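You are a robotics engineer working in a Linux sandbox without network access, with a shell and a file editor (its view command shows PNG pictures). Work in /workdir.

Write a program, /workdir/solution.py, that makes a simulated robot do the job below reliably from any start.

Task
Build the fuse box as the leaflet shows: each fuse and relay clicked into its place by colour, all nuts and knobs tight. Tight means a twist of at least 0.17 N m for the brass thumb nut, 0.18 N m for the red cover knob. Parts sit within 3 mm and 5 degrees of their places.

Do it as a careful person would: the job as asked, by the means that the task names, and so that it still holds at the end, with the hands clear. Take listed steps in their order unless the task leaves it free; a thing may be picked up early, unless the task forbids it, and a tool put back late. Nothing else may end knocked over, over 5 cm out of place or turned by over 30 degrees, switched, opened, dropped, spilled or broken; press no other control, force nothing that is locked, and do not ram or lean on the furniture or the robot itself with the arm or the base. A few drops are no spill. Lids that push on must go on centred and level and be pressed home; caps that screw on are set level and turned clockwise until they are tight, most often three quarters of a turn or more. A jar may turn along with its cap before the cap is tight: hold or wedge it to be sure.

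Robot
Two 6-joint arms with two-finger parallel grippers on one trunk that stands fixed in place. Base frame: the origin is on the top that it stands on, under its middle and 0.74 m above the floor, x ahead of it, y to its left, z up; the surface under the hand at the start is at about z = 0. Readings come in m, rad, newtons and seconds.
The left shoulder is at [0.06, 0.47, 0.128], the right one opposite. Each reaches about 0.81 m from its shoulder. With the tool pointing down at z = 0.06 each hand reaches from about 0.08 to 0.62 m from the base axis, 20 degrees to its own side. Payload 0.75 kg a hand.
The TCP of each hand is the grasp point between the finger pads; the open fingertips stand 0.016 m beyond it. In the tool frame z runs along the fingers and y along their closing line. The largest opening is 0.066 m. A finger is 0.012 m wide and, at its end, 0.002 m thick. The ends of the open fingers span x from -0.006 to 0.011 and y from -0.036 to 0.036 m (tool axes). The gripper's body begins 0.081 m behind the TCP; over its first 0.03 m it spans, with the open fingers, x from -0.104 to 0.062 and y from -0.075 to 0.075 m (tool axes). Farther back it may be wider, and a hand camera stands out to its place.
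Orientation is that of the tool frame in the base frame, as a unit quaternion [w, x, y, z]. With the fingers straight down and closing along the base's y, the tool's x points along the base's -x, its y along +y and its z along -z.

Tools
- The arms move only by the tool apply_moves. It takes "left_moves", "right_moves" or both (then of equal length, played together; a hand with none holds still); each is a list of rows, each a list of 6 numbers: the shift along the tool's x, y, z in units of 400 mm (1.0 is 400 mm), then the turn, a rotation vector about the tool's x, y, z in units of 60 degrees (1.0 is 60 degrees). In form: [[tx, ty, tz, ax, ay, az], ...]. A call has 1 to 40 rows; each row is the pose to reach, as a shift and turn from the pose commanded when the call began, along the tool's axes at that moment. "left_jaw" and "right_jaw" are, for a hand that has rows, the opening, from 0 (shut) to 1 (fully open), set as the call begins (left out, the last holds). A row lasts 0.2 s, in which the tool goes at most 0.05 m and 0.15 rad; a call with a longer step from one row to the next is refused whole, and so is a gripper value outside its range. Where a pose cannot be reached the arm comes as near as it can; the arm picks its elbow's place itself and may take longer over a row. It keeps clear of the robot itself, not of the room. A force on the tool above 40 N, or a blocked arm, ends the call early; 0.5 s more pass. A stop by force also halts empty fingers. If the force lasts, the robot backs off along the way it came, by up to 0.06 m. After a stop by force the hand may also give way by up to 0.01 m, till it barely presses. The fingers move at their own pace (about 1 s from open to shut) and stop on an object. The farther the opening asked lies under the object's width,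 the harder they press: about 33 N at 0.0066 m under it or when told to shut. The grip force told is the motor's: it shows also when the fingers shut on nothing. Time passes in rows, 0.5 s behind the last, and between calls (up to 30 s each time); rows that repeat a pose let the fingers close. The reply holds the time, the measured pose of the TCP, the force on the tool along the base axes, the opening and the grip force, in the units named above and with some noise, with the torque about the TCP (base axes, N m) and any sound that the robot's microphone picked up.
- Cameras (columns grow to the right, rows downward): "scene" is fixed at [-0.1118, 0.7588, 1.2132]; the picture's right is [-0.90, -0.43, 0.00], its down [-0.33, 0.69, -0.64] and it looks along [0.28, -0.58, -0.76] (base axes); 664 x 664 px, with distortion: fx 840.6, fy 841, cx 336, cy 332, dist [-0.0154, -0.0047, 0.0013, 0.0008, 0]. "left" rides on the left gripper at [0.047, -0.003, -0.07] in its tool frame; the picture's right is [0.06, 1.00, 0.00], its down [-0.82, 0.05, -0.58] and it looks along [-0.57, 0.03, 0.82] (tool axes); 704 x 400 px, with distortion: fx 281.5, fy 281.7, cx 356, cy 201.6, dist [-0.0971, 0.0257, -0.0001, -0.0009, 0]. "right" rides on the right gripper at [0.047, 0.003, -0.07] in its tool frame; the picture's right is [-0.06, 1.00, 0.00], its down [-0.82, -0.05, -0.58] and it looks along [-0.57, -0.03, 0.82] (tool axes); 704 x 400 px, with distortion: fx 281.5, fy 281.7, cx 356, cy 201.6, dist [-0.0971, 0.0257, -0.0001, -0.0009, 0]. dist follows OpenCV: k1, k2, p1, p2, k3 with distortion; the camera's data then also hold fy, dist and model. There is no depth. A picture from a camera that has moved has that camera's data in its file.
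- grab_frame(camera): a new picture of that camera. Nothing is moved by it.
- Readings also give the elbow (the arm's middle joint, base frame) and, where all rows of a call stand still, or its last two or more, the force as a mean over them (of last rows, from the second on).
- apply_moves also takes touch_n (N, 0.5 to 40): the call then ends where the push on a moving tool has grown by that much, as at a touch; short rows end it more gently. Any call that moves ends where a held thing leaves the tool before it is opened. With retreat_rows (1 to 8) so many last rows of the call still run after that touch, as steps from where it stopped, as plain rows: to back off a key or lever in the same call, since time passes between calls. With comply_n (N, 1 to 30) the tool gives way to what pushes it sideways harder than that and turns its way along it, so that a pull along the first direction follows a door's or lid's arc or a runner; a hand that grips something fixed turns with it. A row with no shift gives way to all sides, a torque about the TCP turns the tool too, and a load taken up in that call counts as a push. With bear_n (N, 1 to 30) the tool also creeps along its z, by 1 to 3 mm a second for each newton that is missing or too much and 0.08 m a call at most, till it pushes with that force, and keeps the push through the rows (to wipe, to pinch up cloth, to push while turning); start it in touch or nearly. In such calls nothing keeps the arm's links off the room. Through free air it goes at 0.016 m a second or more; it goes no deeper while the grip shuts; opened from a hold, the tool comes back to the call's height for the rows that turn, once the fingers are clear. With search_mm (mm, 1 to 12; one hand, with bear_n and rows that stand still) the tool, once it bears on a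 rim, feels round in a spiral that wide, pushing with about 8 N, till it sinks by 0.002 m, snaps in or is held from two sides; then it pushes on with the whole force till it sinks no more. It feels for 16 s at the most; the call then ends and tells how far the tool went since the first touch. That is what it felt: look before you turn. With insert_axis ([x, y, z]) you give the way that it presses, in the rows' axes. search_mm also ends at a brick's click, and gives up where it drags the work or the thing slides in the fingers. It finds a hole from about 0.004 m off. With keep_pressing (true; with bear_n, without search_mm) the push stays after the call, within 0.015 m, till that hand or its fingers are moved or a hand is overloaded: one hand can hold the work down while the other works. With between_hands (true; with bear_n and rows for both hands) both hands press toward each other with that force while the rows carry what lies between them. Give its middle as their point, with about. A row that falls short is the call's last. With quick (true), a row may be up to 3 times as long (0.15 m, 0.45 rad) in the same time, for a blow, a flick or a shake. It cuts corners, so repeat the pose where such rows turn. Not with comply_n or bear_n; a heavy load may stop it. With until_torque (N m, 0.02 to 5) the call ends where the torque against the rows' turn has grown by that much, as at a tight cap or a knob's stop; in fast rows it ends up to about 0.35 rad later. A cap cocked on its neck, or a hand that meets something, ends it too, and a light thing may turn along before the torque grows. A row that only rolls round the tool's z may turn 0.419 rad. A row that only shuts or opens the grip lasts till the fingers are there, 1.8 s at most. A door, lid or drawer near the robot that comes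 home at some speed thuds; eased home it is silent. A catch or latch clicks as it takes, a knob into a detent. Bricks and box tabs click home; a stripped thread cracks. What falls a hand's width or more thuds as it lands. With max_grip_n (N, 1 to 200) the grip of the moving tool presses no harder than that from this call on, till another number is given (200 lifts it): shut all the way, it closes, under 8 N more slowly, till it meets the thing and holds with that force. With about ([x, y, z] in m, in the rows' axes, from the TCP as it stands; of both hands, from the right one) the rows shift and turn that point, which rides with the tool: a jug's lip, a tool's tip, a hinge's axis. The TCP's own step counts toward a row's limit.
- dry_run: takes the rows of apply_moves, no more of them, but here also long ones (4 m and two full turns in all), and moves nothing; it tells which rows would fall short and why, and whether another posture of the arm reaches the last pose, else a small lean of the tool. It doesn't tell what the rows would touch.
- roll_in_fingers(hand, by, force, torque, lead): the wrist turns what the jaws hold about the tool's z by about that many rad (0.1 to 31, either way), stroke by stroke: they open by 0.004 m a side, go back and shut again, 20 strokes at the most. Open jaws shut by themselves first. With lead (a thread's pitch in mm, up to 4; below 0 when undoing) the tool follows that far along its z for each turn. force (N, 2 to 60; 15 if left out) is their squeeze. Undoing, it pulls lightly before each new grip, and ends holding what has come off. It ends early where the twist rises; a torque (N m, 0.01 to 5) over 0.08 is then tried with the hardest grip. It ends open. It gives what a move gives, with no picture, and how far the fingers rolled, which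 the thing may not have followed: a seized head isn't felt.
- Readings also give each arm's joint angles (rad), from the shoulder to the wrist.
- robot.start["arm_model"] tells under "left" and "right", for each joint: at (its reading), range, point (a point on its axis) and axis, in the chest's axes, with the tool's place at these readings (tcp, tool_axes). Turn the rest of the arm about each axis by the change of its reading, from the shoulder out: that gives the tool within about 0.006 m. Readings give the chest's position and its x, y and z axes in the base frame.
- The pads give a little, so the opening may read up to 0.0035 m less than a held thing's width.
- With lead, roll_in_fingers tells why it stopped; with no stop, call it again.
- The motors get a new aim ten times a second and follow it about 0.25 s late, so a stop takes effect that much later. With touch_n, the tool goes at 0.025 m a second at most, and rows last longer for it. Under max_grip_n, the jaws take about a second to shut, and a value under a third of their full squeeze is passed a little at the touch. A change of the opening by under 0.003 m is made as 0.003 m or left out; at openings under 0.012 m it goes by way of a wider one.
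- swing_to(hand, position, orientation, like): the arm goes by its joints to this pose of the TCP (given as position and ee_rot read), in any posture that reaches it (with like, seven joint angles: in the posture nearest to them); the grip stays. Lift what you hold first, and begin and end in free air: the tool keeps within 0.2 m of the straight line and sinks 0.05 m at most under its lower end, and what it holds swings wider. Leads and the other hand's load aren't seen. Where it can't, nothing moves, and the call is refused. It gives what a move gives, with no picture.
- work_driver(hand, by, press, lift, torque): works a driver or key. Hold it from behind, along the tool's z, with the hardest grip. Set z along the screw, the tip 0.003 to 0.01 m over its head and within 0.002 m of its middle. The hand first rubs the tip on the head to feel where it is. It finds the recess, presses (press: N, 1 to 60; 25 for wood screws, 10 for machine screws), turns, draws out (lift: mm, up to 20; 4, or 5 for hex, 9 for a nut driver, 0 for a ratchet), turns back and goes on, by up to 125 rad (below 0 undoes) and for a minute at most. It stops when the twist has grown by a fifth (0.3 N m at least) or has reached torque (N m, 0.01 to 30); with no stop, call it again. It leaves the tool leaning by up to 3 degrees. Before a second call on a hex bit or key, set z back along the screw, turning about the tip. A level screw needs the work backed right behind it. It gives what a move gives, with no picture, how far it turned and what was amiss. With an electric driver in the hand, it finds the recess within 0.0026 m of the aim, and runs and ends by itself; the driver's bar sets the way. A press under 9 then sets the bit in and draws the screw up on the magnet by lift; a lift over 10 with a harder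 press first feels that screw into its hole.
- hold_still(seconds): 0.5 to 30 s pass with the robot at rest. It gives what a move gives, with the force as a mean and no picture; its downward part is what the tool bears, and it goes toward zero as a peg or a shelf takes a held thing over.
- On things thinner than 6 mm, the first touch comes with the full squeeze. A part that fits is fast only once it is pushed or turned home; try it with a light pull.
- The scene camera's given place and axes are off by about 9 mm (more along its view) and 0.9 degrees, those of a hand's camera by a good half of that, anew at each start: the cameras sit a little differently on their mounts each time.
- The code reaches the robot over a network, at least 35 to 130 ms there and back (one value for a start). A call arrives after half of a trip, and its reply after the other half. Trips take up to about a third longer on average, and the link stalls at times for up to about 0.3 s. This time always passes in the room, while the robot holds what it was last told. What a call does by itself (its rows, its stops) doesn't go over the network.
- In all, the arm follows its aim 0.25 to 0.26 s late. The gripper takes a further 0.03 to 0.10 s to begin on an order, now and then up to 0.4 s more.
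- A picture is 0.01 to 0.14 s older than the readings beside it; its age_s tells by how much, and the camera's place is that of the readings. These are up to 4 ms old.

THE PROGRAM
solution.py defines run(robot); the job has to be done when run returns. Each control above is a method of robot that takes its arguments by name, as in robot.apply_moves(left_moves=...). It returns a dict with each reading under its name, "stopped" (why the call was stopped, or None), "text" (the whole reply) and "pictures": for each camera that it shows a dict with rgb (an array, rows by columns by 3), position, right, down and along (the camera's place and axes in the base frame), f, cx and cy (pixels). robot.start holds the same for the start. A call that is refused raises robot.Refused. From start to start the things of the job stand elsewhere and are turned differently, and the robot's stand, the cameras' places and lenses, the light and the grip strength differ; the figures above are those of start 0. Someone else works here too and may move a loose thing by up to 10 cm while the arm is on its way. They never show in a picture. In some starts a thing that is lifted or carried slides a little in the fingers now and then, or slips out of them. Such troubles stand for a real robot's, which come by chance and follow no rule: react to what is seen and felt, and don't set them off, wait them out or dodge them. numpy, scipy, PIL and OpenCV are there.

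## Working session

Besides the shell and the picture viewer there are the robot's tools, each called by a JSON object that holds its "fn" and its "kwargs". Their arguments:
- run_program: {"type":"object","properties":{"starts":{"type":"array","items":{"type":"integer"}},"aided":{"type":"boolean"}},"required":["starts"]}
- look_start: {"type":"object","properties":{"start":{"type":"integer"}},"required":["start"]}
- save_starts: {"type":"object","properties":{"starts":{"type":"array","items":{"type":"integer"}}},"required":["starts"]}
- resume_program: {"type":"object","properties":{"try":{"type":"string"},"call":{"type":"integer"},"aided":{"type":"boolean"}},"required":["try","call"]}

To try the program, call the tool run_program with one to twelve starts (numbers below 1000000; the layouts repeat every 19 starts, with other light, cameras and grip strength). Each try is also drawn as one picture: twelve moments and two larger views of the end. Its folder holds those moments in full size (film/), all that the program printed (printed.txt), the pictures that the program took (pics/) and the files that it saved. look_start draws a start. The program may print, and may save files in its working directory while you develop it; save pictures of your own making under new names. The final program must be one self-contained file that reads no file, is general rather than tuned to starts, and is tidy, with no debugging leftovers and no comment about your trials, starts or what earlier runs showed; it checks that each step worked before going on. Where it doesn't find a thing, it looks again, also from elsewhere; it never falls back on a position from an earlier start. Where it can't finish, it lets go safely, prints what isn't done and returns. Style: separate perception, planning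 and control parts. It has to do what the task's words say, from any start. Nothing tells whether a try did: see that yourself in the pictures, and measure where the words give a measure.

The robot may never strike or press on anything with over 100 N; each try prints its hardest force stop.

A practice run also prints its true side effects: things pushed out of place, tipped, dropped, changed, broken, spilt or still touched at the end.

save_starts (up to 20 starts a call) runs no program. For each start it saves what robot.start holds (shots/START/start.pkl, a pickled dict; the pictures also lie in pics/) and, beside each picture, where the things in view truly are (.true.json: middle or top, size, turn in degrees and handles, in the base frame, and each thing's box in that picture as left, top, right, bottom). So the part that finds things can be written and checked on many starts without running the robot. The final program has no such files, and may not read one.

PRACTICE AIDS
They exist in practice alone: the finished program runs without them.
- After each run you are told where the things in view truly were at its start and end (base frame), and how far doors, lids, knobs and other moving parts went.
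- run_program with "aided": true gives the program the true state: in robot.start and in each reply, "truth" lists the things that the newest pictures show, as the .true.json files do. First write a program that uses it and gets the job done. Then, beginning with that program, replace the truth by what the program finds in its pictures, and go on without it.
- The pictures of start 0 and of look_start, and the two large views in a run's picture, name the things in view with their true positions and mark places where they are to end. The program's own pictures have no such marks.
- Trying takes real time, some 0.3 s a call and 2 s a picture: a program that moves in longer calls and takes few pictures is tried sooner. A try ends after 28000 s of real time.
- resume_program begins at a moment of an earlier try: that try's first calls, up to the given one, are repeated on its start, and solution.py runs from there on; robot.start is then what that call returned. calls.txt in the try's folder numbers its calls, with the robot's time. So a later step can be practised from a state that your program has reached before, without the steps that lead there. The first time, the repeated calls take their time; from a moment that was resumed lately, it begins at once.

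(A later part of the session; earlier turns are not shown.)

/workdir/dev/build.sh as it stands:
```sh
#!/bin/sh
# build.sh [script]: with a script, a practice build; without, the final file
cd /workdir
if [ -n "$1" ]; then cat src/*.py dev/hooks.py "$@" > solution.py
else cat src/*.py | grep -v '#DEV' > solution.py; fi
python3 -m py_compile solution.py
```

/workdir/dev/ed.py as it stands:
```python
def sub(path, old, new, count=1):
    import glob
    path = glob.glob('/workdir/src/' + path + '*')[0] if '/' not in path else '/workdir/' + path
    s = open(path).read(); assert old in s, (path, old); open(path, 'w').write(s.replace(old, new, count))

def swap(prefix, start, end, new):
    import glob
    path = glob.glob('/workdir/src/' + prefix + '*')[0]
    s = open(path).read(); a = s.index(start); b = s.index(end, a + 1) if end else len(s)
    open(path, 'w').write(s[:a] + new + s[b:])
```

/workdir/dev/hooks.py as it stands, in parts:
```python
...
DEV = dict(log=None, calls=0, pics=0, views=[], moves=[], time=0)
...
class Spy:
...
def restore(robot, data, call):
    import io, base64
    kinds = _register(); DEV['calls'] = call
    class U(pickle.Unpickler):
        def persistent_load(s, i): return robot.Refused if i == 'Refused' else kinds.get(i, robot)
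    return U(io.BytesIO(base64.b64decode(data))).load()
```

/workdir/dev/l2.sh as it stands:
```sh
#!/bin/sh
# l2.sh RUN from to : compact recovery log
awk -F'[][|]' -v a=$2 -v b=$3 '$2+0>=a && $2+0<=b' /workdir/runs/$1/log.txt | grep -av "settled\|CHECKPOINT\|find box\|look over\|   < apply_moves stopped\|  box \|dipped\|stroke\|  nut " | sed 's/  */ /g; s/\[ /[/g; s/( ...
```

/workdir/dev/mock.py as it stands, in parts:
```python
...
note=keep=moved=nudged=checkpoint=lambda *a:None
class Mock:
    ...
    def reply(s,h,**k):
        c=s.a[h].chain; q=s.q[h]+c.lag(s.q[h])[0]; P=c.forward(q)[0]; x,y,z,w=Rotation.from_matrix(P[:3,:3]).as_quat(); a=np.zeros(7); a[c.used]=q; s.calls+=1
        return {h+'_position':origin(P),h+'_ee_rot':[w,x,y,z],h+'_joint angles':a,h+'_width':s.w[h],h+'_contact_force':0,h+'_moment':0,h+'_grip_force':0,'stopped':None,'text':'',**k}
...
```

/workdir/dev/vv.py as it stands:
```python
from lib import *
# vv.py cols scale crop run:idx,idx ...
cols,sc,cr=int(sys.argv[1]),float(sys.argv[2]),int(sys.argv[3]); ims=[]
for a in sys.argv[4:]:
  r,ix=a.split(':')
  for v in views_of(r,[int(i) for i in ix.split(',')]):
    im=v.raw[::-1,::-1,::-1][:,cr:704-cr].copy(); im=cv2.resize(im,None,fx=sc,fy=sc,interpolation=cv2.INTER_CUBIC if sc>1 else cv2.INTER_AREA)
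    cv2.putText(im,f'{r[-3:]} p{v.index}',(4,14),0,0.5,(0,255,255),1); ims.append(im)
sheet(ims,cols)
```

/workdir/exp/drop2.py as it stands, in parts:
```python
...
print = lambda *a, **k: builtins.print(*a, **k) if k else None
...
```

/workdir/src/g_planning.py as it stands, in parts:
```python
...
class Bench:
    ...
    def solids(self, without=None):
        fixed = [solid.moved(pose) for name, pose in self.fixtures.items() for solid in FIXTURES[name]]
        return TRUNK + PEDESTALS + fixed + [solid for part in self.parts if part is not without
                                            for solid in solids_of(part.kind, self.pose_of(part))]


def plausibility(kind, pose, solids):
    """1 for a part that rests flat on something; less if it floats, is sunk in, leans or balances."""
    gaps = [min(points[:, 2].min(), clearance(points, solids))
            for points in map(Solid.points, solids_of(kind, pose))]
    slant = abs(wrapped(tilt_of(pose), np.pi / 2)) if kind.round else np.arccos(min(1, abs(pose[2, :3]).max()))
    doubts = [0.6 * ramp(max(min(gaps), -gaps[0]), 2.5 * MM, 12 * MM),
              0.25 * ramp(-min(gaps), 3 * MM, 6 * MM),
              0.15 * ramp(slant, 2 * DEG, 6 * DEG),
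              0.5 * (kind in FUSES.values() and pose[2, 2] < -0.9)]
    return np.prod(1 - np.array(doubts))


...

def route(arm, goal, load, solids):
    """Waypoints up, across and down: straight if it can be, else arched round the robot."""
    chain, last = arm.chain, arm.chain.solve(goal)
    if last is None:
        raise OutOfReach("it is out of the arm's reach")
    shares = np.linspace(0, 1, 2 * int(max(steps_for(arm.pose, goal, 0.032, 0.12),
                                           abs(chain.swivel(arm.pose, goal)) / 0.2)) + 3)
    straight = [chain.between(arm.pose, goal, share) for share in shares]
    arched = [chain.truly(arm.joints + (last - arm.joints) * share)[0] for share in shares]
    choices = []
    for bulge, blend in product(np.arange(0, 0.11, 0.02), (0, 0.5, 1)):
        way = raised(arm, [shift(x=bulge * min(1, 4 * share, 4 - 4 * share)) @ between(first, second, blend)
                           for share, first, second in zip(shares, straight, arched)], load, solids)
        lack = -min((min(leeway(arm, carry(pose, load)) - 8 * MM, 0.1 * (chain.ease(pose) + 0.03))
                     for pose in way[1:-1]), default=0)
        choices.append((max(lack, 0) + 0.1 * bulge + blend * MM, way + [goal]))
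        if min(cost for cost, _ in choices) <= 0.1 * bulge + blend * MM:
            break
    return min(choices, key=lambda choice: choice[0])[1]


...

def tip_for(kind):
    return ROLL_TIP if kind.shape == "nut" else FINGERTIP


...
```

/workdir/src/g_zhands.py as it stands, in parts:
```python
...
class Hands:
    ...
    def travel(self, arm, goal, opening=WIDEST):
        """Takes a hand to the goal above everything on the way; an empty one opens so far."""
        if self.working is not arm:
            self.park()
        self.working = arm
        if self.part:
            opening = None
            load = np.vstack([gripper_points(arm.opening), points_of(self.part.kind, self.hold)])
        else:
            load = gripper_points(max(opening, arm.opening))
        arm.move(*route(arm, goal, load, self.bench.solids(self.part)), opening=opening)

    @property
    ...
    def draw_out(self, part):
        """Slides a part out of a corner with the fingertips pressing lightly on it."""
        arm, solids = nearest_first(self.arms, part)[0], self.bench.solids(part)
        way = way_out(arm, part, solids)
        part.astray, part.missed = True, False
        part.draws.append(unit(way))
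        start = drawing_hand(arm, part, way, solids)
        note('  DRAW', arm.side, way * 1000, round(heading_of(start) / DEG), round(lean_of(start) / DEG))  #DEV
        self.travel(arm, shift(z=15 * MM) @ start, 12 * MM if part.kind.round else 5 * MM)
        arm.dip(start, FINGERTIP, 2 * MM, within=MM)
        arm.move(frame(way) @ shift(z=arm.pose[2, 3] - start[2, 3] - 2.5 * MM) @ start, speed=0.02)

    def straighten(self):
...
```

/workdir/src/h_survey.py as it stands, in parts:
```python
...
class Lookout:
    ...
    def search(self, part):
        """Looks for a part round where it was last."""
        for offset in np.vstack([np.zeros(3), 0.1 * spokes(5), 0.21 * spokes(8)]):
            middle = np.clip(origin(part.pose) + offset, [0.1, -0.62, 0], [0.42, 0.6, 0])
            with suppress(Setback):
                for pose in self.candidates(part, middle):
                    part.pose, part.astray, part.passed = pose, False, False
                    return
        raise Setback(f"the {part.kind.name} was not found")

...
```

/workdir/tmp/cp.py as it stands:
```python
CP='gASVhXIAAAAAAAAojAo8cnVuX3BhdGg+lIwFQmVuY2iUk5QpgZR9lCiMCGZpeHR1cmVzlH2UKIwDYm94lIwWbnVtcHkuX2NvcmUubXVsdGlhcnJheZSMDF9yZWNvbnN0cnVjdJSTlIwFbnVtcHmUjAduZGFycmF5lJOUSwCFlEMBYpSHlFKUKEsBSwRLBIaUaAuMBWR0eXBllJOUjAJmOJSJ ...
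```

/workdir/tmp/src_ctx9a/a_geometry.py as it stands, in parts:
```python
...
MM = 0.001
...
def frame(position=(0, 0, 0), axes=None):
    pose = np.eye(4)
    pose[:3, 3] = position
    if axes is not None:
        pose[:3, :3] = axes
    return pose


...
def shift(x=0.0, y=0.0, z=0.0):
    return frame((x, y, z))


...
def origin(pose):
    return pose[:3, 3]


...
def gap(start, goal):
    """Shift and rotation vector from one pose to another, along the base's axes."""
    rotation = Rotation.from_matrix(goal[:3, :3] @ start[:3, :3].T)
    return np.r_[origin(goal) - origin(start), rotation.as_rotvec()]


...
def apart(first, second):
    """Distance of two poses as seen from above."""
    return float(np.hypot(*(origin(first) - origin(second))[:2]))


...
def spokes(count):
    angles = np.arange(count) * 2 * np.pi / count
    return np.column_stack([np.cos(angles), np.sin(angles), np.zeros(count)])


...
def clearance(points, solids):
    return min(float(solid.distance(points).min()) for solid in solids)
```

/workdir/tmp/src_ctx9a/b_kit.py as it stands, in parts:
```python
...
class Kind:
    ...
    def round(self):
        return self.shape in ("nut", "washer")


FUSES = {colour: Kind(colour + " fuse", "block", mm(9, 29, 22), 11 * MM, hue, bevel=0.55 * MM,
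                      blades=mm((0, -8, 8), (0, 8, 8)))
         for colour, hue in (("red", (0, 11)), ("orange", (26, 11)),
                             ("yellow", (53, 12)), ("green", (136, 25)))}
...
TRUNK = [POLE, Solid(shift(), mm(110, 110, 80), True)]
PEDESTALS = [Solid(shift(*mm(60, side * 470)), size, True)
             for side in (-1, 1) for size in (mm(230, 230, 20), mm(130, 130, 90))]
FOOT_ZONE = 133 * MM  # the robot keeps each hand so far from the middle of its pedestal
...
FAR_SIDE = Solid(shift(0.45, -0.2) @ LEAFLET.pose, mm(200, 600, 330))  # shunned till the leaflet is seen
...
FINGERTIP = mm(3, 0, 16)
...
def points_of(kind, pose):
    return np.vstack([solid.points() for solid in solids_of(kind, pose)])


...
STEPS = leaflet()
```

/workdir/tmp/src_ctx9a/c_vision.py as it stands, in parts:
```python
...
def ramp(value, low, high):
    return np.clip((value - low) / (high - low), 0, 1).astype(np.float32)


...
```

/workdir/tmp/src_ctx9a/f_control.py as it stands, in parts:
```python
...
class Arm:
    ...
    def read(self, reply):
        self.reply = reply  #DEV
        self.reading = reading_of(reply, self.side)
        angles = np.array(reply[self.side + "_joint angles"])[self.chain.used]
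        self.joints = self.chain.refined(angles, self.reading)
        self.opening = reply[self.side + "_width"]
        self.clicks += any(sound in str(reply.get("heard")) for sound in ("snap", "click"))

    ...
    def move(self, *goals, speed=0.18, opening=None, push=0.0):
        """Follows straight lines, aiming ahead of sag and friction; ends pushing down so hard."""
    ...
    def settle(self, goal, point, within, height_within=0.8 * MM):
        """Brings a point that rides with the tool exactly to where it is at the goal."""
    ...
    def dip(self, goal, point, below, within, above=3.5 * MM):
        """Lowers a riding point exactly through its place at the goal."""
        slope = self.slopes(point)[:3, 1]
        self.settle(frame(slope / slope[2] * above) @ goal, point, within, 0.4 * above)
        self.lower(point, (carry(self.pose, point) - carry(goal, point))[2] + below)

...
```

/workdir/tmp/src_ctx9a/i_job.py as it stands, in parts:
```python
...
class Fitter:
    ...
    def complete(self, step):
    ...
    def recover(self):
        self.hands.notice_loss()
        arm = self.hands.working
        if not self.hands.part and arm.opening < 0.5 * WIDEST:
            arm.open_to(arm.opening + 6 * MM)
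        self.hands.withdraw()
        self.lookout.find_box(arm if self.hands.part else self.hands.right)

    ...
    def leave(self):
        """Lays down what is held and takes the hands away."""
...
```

```bash
cd /workdir; ls runs/024_start146/film | tr '\n' ' '; python3 - <<'E'
import cv2,glob,numpy as np
ims=[]
for s,k in ((146,5),(148,4),(149,10)):
    f=sorted(glob.glob(f'runs/024_start{s}/film/*'))[k]; im=cv2.imread(f); ims.append(cv2.resize(im,(int(im.shape[1]*520/im.shape[0]),520)))
cv2.imwrite('tmp/a.png',np.hstack(ims))
E
```

```text
00_0s.png 01_62s.png 02_113s.png 03_236s.png 04_409s.png 05_636s.png 06_878s.png 07_1216s.png 08_1497s.png 09_1842s.png 10_2155s.png 11_2632s.png 
```

View /workdir/tmp/a.png

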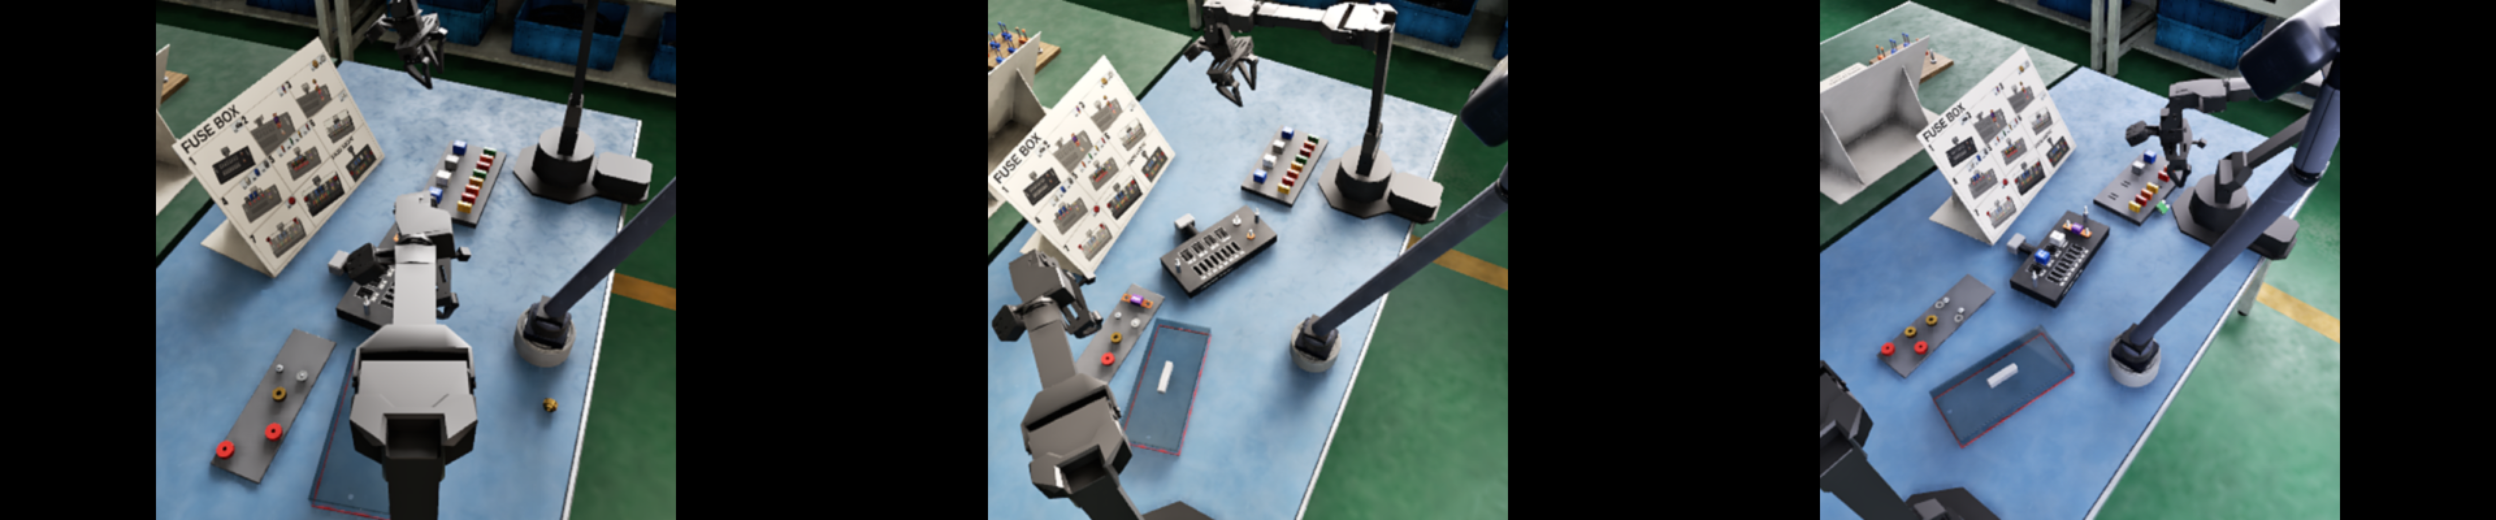

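```bash
cd /workdir; for s in 142 143 144 145 147 149; do echo "== $s"; grep -a "SETBACK\|CORNERED" runs/024_start$s/log.txt | grep -av "on purpose" | sed 's/SETBACK part//; s/|[0-9]*s\]/]/' | cut -c1-100 | head -9; done
```

```text
== 142
[249|p69] CORNERED the fingers have no room round it
== 143
== 144
[401|p110] CORNERED the green fuse is out of reach
[422|p116] CORNERED the green fuse is out of reach
[442|p122] CORNERED the green fuse is out of reach
[444|p122]  12 (green fuse) the arm fell short
[462|p129] CORNERED the green fuse is out of reach
[464|p129]  12 (green fuse) the arm fell short
[482|p136] CORNERED the green fuse is out of reach
[484|p136]  12 (green fuse) the arm fell short
[502|p143] CORNERED the green fuse is out of reach
== 145
[618|p138]  10 (red fuse) it does not show in its place
[709|p160] CORNERED the fingers have no room round it
[734|p168] CORNERED the fingers have no room round it
[760|p176] CORNERED the yellow fuse is out of reach
[785|p184] CORNERED the fingers have no room round it
[811|p192] CORNERED the fingers have no room round it
[834|p200] CORNERED the fingers have no room round it
[841|p200]  11 (yellow fuse) it does not come to lie well
== 147
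== 149
[438|p133] CORNERED the green fuse is out of reach
[438|p133]  12 (green fuse) the green fuse cannot be got at
[455|p140] CORNERED the green fuse is out of reach
[455|p140]  12 (green fuse) the green fuse cannot be got at
[472|p147] CORNERED the green fuse is out of reach
[472|p147]  12 (green fuse) the green fuse cannot be got at
[489|p154] CORNERED the green fuse is out of reach
[489|p154]  12 (green fuse) the green fuse cannot be got at
[506|p161] CORNERED the green fuse is out of reach
```

```bash
cd /workdir; dev/l2.sh 024_start145 590 640 120 | grep -av "discovered.* [0-9]$" | head -34; echo; dev/l2.sh 024_start145 700 870 120 | grep -a "DRAW\|RIGHT\|room\|locate" | grep -av CORN
```

```text
[590|p133|1536s] discovered red fuse [50 -257 8.77] [0.01 0.02 1. ] 130 0.86 73
[590|p133|1536s] STEP part 10 (red fuse) right 0.0 180
[592|p134|1545s] locate red fuse [50 -258 -2.3 0. -0. 87] [0.27 -1.02 -0.05] 53 0.91
[592|p134|1545s] room 71
[598|p134|1554s] grasp red fuse tips [-1.06 -2.08 -0.09] w 0.0277 32
[601|p135|1560s] slid? [1.4 -0.1 -4.3 0.1 -15 0. ] 51 0.88 0.6
[601|p135|1560s] hold [1.4 -0.1 -4.3 0.1 -15 0. ] 51 0.88
[607|p135|1574s] in [-1.8 -0.1 4.3 -0.1 0.4 -0.8] [-1.4, -10, 11]
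[608|p135|1576s] press 23 [-2.9, -18, 23] [0.91 -3.32 1.64]
[609|p135|1579s] press 29 [-1.5, -11, 32] [1.44 -2. 0.79]
[614|p136|1584s] seated? red fuse [0.2 -0.2 0. 0.3 0.2 0. ] 21 [0.36, 0.19, 0.34]
[616|p137|1589s] seated? red fuse [0.8 -0.1 0.5 0.1 0.4 -0.2] 13 [0.22, 0.27, 0.2]
[618|p138|1595s] seated? red fuse [0.4 -0.1 0.4 0.1 0. -0.1] 14 [0.23, 0.11, 0.3]
[618|p138|1595s] SETBACK part 10 (red fuse) it does not show in its place
[628|p142|1616s] discovered red fuse [160 9.38 35] [-1. -0.01 -0.02] 191 0.91 158
[635|p145|1643s] discovered red fuse [159 9.1 34] [-1. -0. 0.] 192 0.91 161
[640|p147|1676s] locate red fuse [156 19 35 1.3 92 -67] [0.9 0.16 1.23] 119 0.88
[640|p147|1676s] RIGHTING [-1. 0.01 -0.04] right 112 -10 0.039
[640|p147|1676s] room 3.1

[709|p160|1823s] locate yellow fuse [19 -94 1.7 -1.6 89 5.9] [-0.29 1.62 -2.14] 93 0.66
[709|p160|1823s] RIGHTING [-1. -0.02 0.01] right 7 40 0.034
[709|p160|1823s] room -11
[709|p160|1823s] DRAW right [49 -49 0. ] -123 23
[734|p168|1898s] locate yellow fuse [19 -95 2. -0.6 89 6.8] [-0.5 1.5 -1.38] 92 0.66
[734|p168|1898s] RIGHTING [-1. -0.01 0. ] right 7 40 0.034
[734|p168|1898s] room -10
[734|p168|1898s] DRAW right [-35 -60 0. ] -125 23
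[760|p176|1972s] locate yellow fuse [17 -95 2.3 -1.4 92 6.4] [-1.85 0.7 -0.71] 92 0.66
[760|p176|1972s] DRAW right [10 -38 0. ] -128 23
[785|p184|2050s] locate yellow fuse [19 -97 3.8 -1.4 89 6.3] [-1.14 1.6 0.67] 91 0.65
[785|p184|2050s] RIGHTING [-1. -0.02 0.01] right 7 40 0.034
[785|p184|2050s] room -9.1
[785|p184|2050s] DRAW right [67 -18 0. ] -131 23
[811|p192|2128s] locate yellow fuse [19 -97 1.8 -1.5 92 6.4] [-1.91 1.1 -1.29] 83 0.6
[811|p192|2128s] RIGHTING [-1. -0.02 -0.05] right 7 40 0.034
[811|p192|2128s] room -12
[811|p192|2128s] DRAW right [-49 -49 0. ] -44 23
[834|p200|2194s] locate yellow fuse [19 -97 1.7 -2.5 91 5.3] [-1.97 0.98 -1.5 ] 86 0.62
[834|p200|2194s] RIGHTING [-1. -0.03 -0.03] right 7 40 0.034
[834|p200|2194s] room -12
[834|p200|2194s] DRAW right [-0. -40 0.] -16 23
[862|p209|2262s] locate yellow fuse [20 -109 2.9 -1.2 88 6.4] [-0.27 1.25 -0.23] 106 0.79
[862|p209|2262s] RIGHTING [-1. -0.01 0.03] right 7 30 0.039
[862|p209|2262s] room 15
```

```bash
cd /workdir/dev; cat > k15.py <<'E'
import re,glob,numpy as np,sys
vec=lambda s:np.array(re.search(r'\] .*?\[([^\]]*)\]',s).group(1).split(),float)
for r in sorted(sum((glob.glob(f'/workdir/runs/{a}_*') for a in sys.argv[1:]),[])):
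    L=open(r+'/log.txt',errors='ignore').read().split('\n'); D=[i for i,l in enumerate(L) if 'discovered' in l and ('discovered' not in L[i-1] or l[:8]!=L[i-1][:8])]
    for i,l in enumerate(L):
        if 'DRAW' in l:
            a=[j for j in D if j<i][-1]; b=[j for j in D if j>i][1:2]
            if b: print(r[-6:],L[a].split('discovered')[1].split('[')[0],vec(L[a]).round(),re.findall(r'\[([^\]]*)\]',L[a])[2].split(),'plan',vec(l)[:2].round(),l.split(']')[-1],'got',(vec(L[b[0]])-vec(L[a]))[:2].round(),'short' if any('SHORT' in x for x in L[i:b[0]]) else '')
E
python3 k15.py 021 023 024 | sed "s/'//g" | cut -c1-130; python3 vv.py 3 0.66 0 024_start145:132,133,134
```

```text
tart90  brass nut  [208.  32.  11.] [-1., 0.01, 0.] plan [50. 50.]  -30 25 got [ 7. 10.] 
tart90  brass nut  [216.  41.  11.] [1., -0., -0.] plan [28. 28.]  0 25 got [ 0. -0.] 
tart90  brass nut  [216.  41.  11.] [-1., -0.01, 0.01] plan [28. 28.]  0 25 got [-0.  0.] 
tart90  brass nut  [215.  41.  12.] [-1., 0.02, -0.] plan [28. 28.]  0 25 got [0. 0.] 
tart90  brass nut  [216.  41.  12.] [-1., -0.01, 0.01] plan [28. 28.]  0 25 got [-0. -0.] 
tart90  brass nut  [215.  41.  11.] [1., -0., 0.] plan [28. 28.]  0 25 got [-0. -0.] 
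tart90  brass nut  [215.  41.  12.] [-1., -0., 0.] plan [28. 28.]  0 25 got [ 1. -0.] 
tart90  brass nut  [216.  41.  11.] [-1., -0.03, -0.] plan [28. 28.]  0 25 got [-1.  0.] 
tart90  brass nut  [215.  41.  11.] [-1., -0., 0.] plan [28. 28.]  0 25 got [-0.  0.] 
tart90  brass nut  [215.  41.  12.] [-1., 0.01, 0.] plan [28. 28.]  0 25 got [-1.  0.] 
tart90  brass nut  [214.  41.  12.] [1., -0., 0.] plan [28. 28.]  0 25 got [ 1. -0.] 
tart90  brass nut  [215.  41.  12.] [1., -0., 0.] plan [28. 28.]  0 25 got [-0.  0.] 
tart90  brass nut  [215.  41.  12.] [-0.98, 0.22, 0.01] plan [28. 28.]  0 25 got [2. 0.] 
tart90  brass nut  [217.  41.  12.] [-1., -0.01, 0.] plan [28. 28.]  0 25 got [-2. -0.] 
tart90  brass nut  [215.  41.  12.] [-1., 0., 0.] plan [28. 28.]  0 25 got [ 0. -0.] 
tart90  brass nut  [215.  41.  12.] [-1., -0.01, 0.01] plan [28. 28.]  0 25 got [ 0. -0.] 
tart90  brass nut  [215.  41.  11.] [1., -0., 0.] plan [28. 28.]  0 25 got [-3. -0.] 
tart91  red fuse  [  62. -311.    5.] [-1., -0., -0.06] plan [ 0. 70.]  0 0 got [-0.  0.] short
tart91  red fuse  [  62. -311.    5.] [-1., 0.01, -0.03] plan [ 0. 70.]  0 0 got [ 0. -0.] short
tart91  red fuse  [  62. -311.    5.] [-1., 0., -0.05] plan [ 0. 70.]  0 0 got [ 79. 298.] short
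tart96  orange fuse  [  24. -325.    4.] [-1., 0., 0.] plan [-18.  68.]  30 25 got [0. 0.] short
tart96  orange fuse  [  24. -325.    4.] [-1., 0., 0.] plan [-18.  68.]  30 25 got [-0. -0.] short
tart96  orange fuse  [  24. -325.    4.] [1., -0.01, 0.01] plan [-18.  68.]  30 25 got [307.  84.] short
tart97  white relay  [ 225. -366.   27.] [-1., 0., 0.] plan [39. 10.]  0 0 got [39. 10.] 
art142  white relay  [ 230. -216.   28.] [-0.35, -0.94, 0.07] plan [ 35. -20.]  87 0 got [ 33. -11.] 
art144  green fuse  [  26. -330.    5.] [-1., -0., -0.] plan [-18.  68.]  57 23 got [-1.  1.] 
art144  green fuse  [  25. -329.    5.] [-1., -0., -0.] plan [18. 68.]  115 23 got [-0. -1.] 
art144  green fuse  [  25. -330.    5.] [1., 0., 0.] plan [-35.  61.]  172 23 got [-0.  0.] short
art144  green fuse  [  25. -330.    5.] [-1., -0.03, 0.01] plan [18. 68.]  49 23 got [ 1. -0.] short
art144  green fuse  [  26. -330.    5.] [-1., -0., -0.] plan [-35.  61.]  46 23 got [-0. -0.] short
art144  green fuse  [  26. -331.    5.] [-1., -0., -0.] plan [-61.  35.]  74 23 got [-59.  33.] 
art145  yellow fuse  [ 30. -95.   4.] [-1., -0., -0.] plan [ 50. -50.]  -123 23 got [ 1. -1.] 
art145  yellow fuse  [ 31. -95.   3.] [-1., -0., -0.] plan [-35. -61.]  -125 23 got [-1.  0.] 
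art145  yellow fuse  [ 30. -95.   2.] [-1., -0.01, -0.06] plan [ 10. -39.]  -128 23 got [ 1. -2.] 
art145  yellow fuse  [ 32. -97.   2.] [-1., -0.01, -0.06] plan [ 68. -18.]  -131 23 got [1. 1.] 
art145  yellow fuse  [ 32. -97.   3.] [-1., -0.03, -0.05] plan [-50. -50.]  -44 23 got [-0. -0.] 
art145  yellow fuse  [ 32. -97.   3.] [-1., -0.04, -0.03] plan [ -0. -40.]  -16 23 got [ -1. -12.] 
```

View /workdir/tmp/a.png

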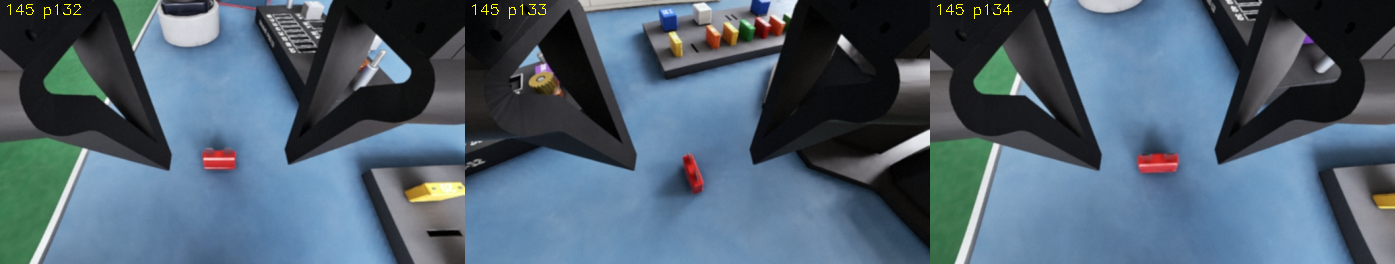

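```bash
cd /workdir/dev; cat > p17.py <<'E'
from ed import *
sub('g_p','''              0.5 * (kind in FUSES.values() and pose[2, 2] < -0.9)]''','''              0.5 * ramp(-points_of(kind, pose)[:, 2].min(), 5 * MM, 9 * MM),
              0.25 * (kind in FUSES.values() and pose[2, 2] < -0.9)]''')
sub('g_z','''        arm.dip(start, FINGERTIP, 2 * MM, within=MM)
        arm.move(frame(way) @ shift(z=arm.pose[2, 3] - start[2, 3] - 2.5 * MM) @ start, speed=0.02)
''','''        arm.settle(shift(z=5 * MM) @ start, FINGERTIP, MM, 2 * MM)
        arm.move(shift(z=-3 * MM) @ start, speed=0.02)
        pressing = shift(z=arm.pose[2, 3] - start[2, 3] - 2.5 * MM) @ start
        note('  touched', gap(start, arm.pose)[:3] * 1000, arm.reply[arm.side + '_contact_force'])  #DEV
        arm.move(pressing, frame(way) @ pressing, speed=0.02)
''')
sub('g_p','''def route(arm, goal, load, solids):
    """Waypoints up, across and down: straight if it can be, else arched round the robot."""
''','''def route(arm, goal, load, solids, berth=0.0):
    """Waypoints up, across and down: straight if it can be, else arched round the robot.

    Where it can, the tool stays a berth away from the middle of the arm's pedestal.
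    """
''')
sub('g_p','''        choices.append((max(lack, 0) + 0.1 * bulge + blend * MM, way + [goal]))
        if min(cost for cost, _ in choices) <= 0.1 * bulge + blend * MM:
''','''        closeness = np.mean([max(0, berth - apart(pose, frame(chain.shoulder))) for pose in way])
        detour = 0.1 * bulge + blend * MM
        choices.append((max(lack, 0) + 0.8 * closeness + detour, way + [goal]))
        if min(cost for cost, _ in choices) <= detour:
''')
sub('g_z','''        arm.move(*route(arm, goal, load, self.bench.solids(self.part)), opening=opening)
''','''        berth = FOOT_ZONE + 0.11 if self.part else 0.0  # what fell beside a pedestal could not be got back
        arm.move(*route(arm, goal, load, self.bench.solids(self.part), berth), opening=opening)
''')
swap('h_','''        """Looks for a part round where it was last."""''','''            with suppress(Setback):
                for pose in self.candidates''','''        """Looks for a part round where it was last, and then all over the table."""
        for middle in search_spots(origin(part.pose), self.hands.right.shunned + PEDESTALS):
''')
sub('g_p','''def tip_for(kind):''','''def search_spots(last, obstacles):
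    """Places to look at for a part, from where it was last outwards."""
    near = np.clip(last + np.vstack([np.zeros(3), 0.1 * spokes(5)]), [0.05, -0.62, 0], [0.45, 0.6, 0])
    table = np.array(list(product(np.arange(0.02, 0.55, 0.16), np.arange(-0.64, 0.65, 0.16), [0.0])))
    far = [spot for spot in table if np.linalg.norm(near - spot, axis=1).min() > 0.06
           and clearance([spot + 0.01 * Z], obstacles) > 0]
    return [*near, *sorted(far, key=lambda spot: np.linalg.norm(spot - last))]


def tip_for(kind):''')
E
python3 p17.py; grep -n "def apart" -A3 ../src/a_geometry.py; cat cp.sh; cat > ../exp/r1.py <<'E'
ATTEMPTS = 3
def run(robot):
    robot = Spy(robot); F = restore(robot, CP, CP_CALL)
    for arm in F.hands.arms: arm.__dict__.setdefault('shunned', TRUNK + [FAR_SIDE])
    for p in F.bench.parts: p.draws = []
    F.recover()
    try: F.complete(STEPS[NUMBER - 1]); print('done')
    except F.troubles as e: print(e)
    F.leave()
NUMBER = 12
E
OMP_NUM_THREADS=1 python3 mock.py 2 | cut -c1-300; cd ..; dev/cp.sh 024_start144 444 exp/r1.py; grep -a "SETBACK" runs/021_start90/log.txt | cut -c1-90 | tail -6
```

```text
96:def apart(first, second):
97-    """Distance of two poses as seen from above."""
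98-    return float(np.hypot(*(origin(first) - origin(second))[:2]))
99-
#!/bin/sh
# cp.sh run call script : build a script that resumes from a checkpoint (CP, CP_CALL)
cd /workdir; echo "CP='$(base64 -w0 runs/$1/cp_$2.pkl)'; CP_CALL=$2" > tmp/cp.py; dev/build.sh tmp/cp.py $3
2 r r r r r r r r r r r r r r r r r l20 l r t 112 [62 69 95 33 32 36 63 92] 1106 calls 524 pics 97 cpu 42 []
[325|p102|965s] SETBACK part 1 (main fuse) let fall on purpose
[381|p114|1097s] SETBACK part 2 (washer) let fall on purpose
[457|p128|1267s] SETBACK part 4 (brass nut) let fall on purpose
[609|p177|1667s] SETBACK part 4 (brass nut) it does not come to lie well
[756|p226|2055s] SETBACK part 4 (brass nut) it does not come to lie well
[904|p275|2447s] SETBACK part 4 (brass nut) it does not come to lie well
```

{"fn": "resume_program", "kwargs": {"try": "024_start144", "call": 444, "aided": true}}

```text
start 144: the program ran to its end; ended at 1504 s after 93 calls; force stops 0; side effects: none; picture: runs/025_start144/film.png
truly, at the start (base frame, m): fuse box body middle [0.213, -0.139, 0.039], turned -102.0 degrees; main fuse middle [0.375, 0.079, 0.014], turned -88.0 degrees; flat washer middle [0.354, 0.127, 0.012], turned -98.0 degrees; flat washer middle [0.402, 0.115, 0.016], turned -90.0 degrees; clear cover middle [0.152, 0.156, 0.026], turned -82.0 degrees; red blade fuse middle [0.225, -0.492, 0.022], turned -90.0 degrees; yellow blade fuse middle [0.225, -0.352, 0.022], turned -90.0 degrees; green blade fuse middle [0.225, -0.548, 0.022], turned -90.0 degrees; orange blade fuse middle [0.225, -0.408, 0.022], turned -90.0 degrees; yellow blade fuse middle [0.225, -0.436, 0.022], turned -90.0 degrees; red blade fuse middle [0.225, -0.38, 0.022], turned -90.0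 degrees; orange blade fuse middle [0.225, -0.52, 0.022], turned -90.0 degrees; green blade fuse middle [0.225, -0.464, 0.022], turned -90.0 degrees; grey power relay middle [0.295, -0.479, 0.024], turned -90.0 degrees; blue power relay middle [0.295, -0.363, 0.024], turned -90.0 degrees; blue power relay middle [0.295, -0.537, 0.024], turned -90.0 degrees
truly, at the end (base frame, m): fuse box body middle [0.213, -0.14, 0.039], turned -102.0 degrees; main fuse middle [0.165, -0.201, 0.041], turned -102.0 degrees; flat washer middle [0.354, 0.127, 0.012], turned -98.0 degrees; flat washer middle [0.402, 0.115, 0.016], turned -90.0 degrees; clear cover middle [0.152, 0.156, 0.026], turned -82.0 degrees; red blade fuse middle [0.225, -0.492, 0.022], turned -90.0 degrees; yellow blade fuse middle [0.225, -0.352, 0.022], turned -90.0 degrees; green blade fuse middle [0.225, -0.548, 0.022], turned -90.0 degrees; orange blade fuse middle [0.224, -0.409, 0.022], turned -91.0 degrees; yellow blade fuse middle [0.225, -0.436, 0.022], turned -90.0 degrees; red blade fuse middle [0.224, -0.379, 0.022], turned -90.0 degrees; orange blade fuse middle [0.225, -0.52, 0.022], turned -90.0 degrees; green blade fuse middle [0.166, -0.082, 0.03], turned 78.0 degrees; grey power relay middle [0.295, -0.479, 0.024], turned -90.0 degrees; blue power relay middle [0.213, -0.098, 0.032], turned -102.0 degrees; blue power relay middle [0.295, -0.537, 0.024], turned -90.0 degrees
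done
```

```bash
cd /workdir; python3 dev/k15.py 025 | sed "s/'//g"; grep -a "touched\|SHORT\|SETBACK" runs/025_start144/log.txt | cut -c1-150; sed -i 's/^NUMBER = .*/NUMBER = 4/' exp/r1.py; dev/cp.sh 021_start90 609 exp/r1.py
```

```text
art144  green fuse  [  26. -330.    5.] [-1., -0.03, -0.03] plan [-18.  68.]  57 23 got [-1.  3.] 
art144  green fuse  [  24. -327.    5.] [-1., -0., -0.] plan [18. 68.]  115 23 got [18. 64.] 
[466|p7|1328s]   touched [-0.19  2.02  0.7 ] [2.0, -1.2, 18.9]
[486|p13|1388s]   touched [-0.51  0.86  2.44] [0.5, -2.6, 28.6]
```

{"fn": "resume_program", "kwargs": {"try": "021_start90", "call": 609, "aided": true}}

```text
start 90: the program ran to its end; ended at 2139 s after 207 calls; force stops 0; side effects: none; picture: runs/026_start90/film.png
truly, at the start (base frame, m): fuse box body middle [0.247, -0.135, 0.039], turned -75.0 degrees; main fuse middle [0.38, 0.069, 0.014], turned -97.0 degrees; flat washer middle [0.358, 0.115, 0.016], turned -90.0 degrees; flat washer middle [0.402, 0.115, 0.016], turned -90.0 degrees; clear cover middle [0.174, 0.167, 0.026], turned -102.0 degrees; red blade fuse middle [0.225, -0.492, 0.022], turned -90.0 degrees; yellow blade fuse middle [0.225, -0.352, 0.022], turned -90.0 degrees; green blade fuse middle [0.225, -0.548, 0.022], turned -90.0 degrees; orange blade fuse middle [0.225, -0.408, 0.022], turned -90.0 degrees; yellow blade fuse middle [0.225, -0.436, 0.022], turned -90.0 degrees; red blade fuse middle [0.225, -0.38, 0.022], turned -90.0 degrees; orange blade fuse middle [0.225, -0.52, 0.022], turned -90.0 degrees; green blade fuse middle [0.225, -0.464, 0.022], turned -90.0 degrees; grey power relay middle [0.295, -0.479, 0.024], turned -90.0 degrees; blue power relay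 middle [0.295, -0.363, 0.024], turned -90.0 degrees; blue power relay middle [0.295, -0.537, 0.024], turned -90.0 degrees
truly, at the end (base frame, m): fuse box body middle [0.244, -0.139, 0.039], turned -77.0 degrees; main fuse middle [0.228, -0.216, 0.041], turned 103.0 degrees; flat washer middle [0.203, -0.222, 0.04], turned -34.0 degrees; flat washer middle [0.402, 0.115, 0.016], turned -90.0 degrees; clear cover middle [0.171, 0.168, 0.026], turned -103.0 degrees; red blade fuse middle [0.225, -0.492, 0.022], turned -90.0 degrees; yellow blade fuse middle [0.173, -0.092, 0.03], turned 103.0 degrees; green blade fuse middle [0.225, -0.548, 0.022], turned -90.0 degrees; orange blade fuse middle [0.225, -0.408, 0.022], turned -90.0 degrees; yellow blade fuse middle [0.225, -0.436, 0.022], turned -90.0 degrees; red blade fuse middle [0.058, -0.347, 0.005], turned 96.0 degrees; orange blade fuse middle [0.225, -0.52, 0.022], turned -90.0 degrees; green blade fuse middle [0.225, -0.464, 0.022], turned -90.0 degrees; grey power relay middle [0.219, -0.07, 0.032], turned -77.0 degrees; blue power relay middle [0.295, -0.363, 0.024], turned -90.0 degrees; blue power relay middle [0.295, -0.537, 0.024], turned -90.0 degrees
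done
```

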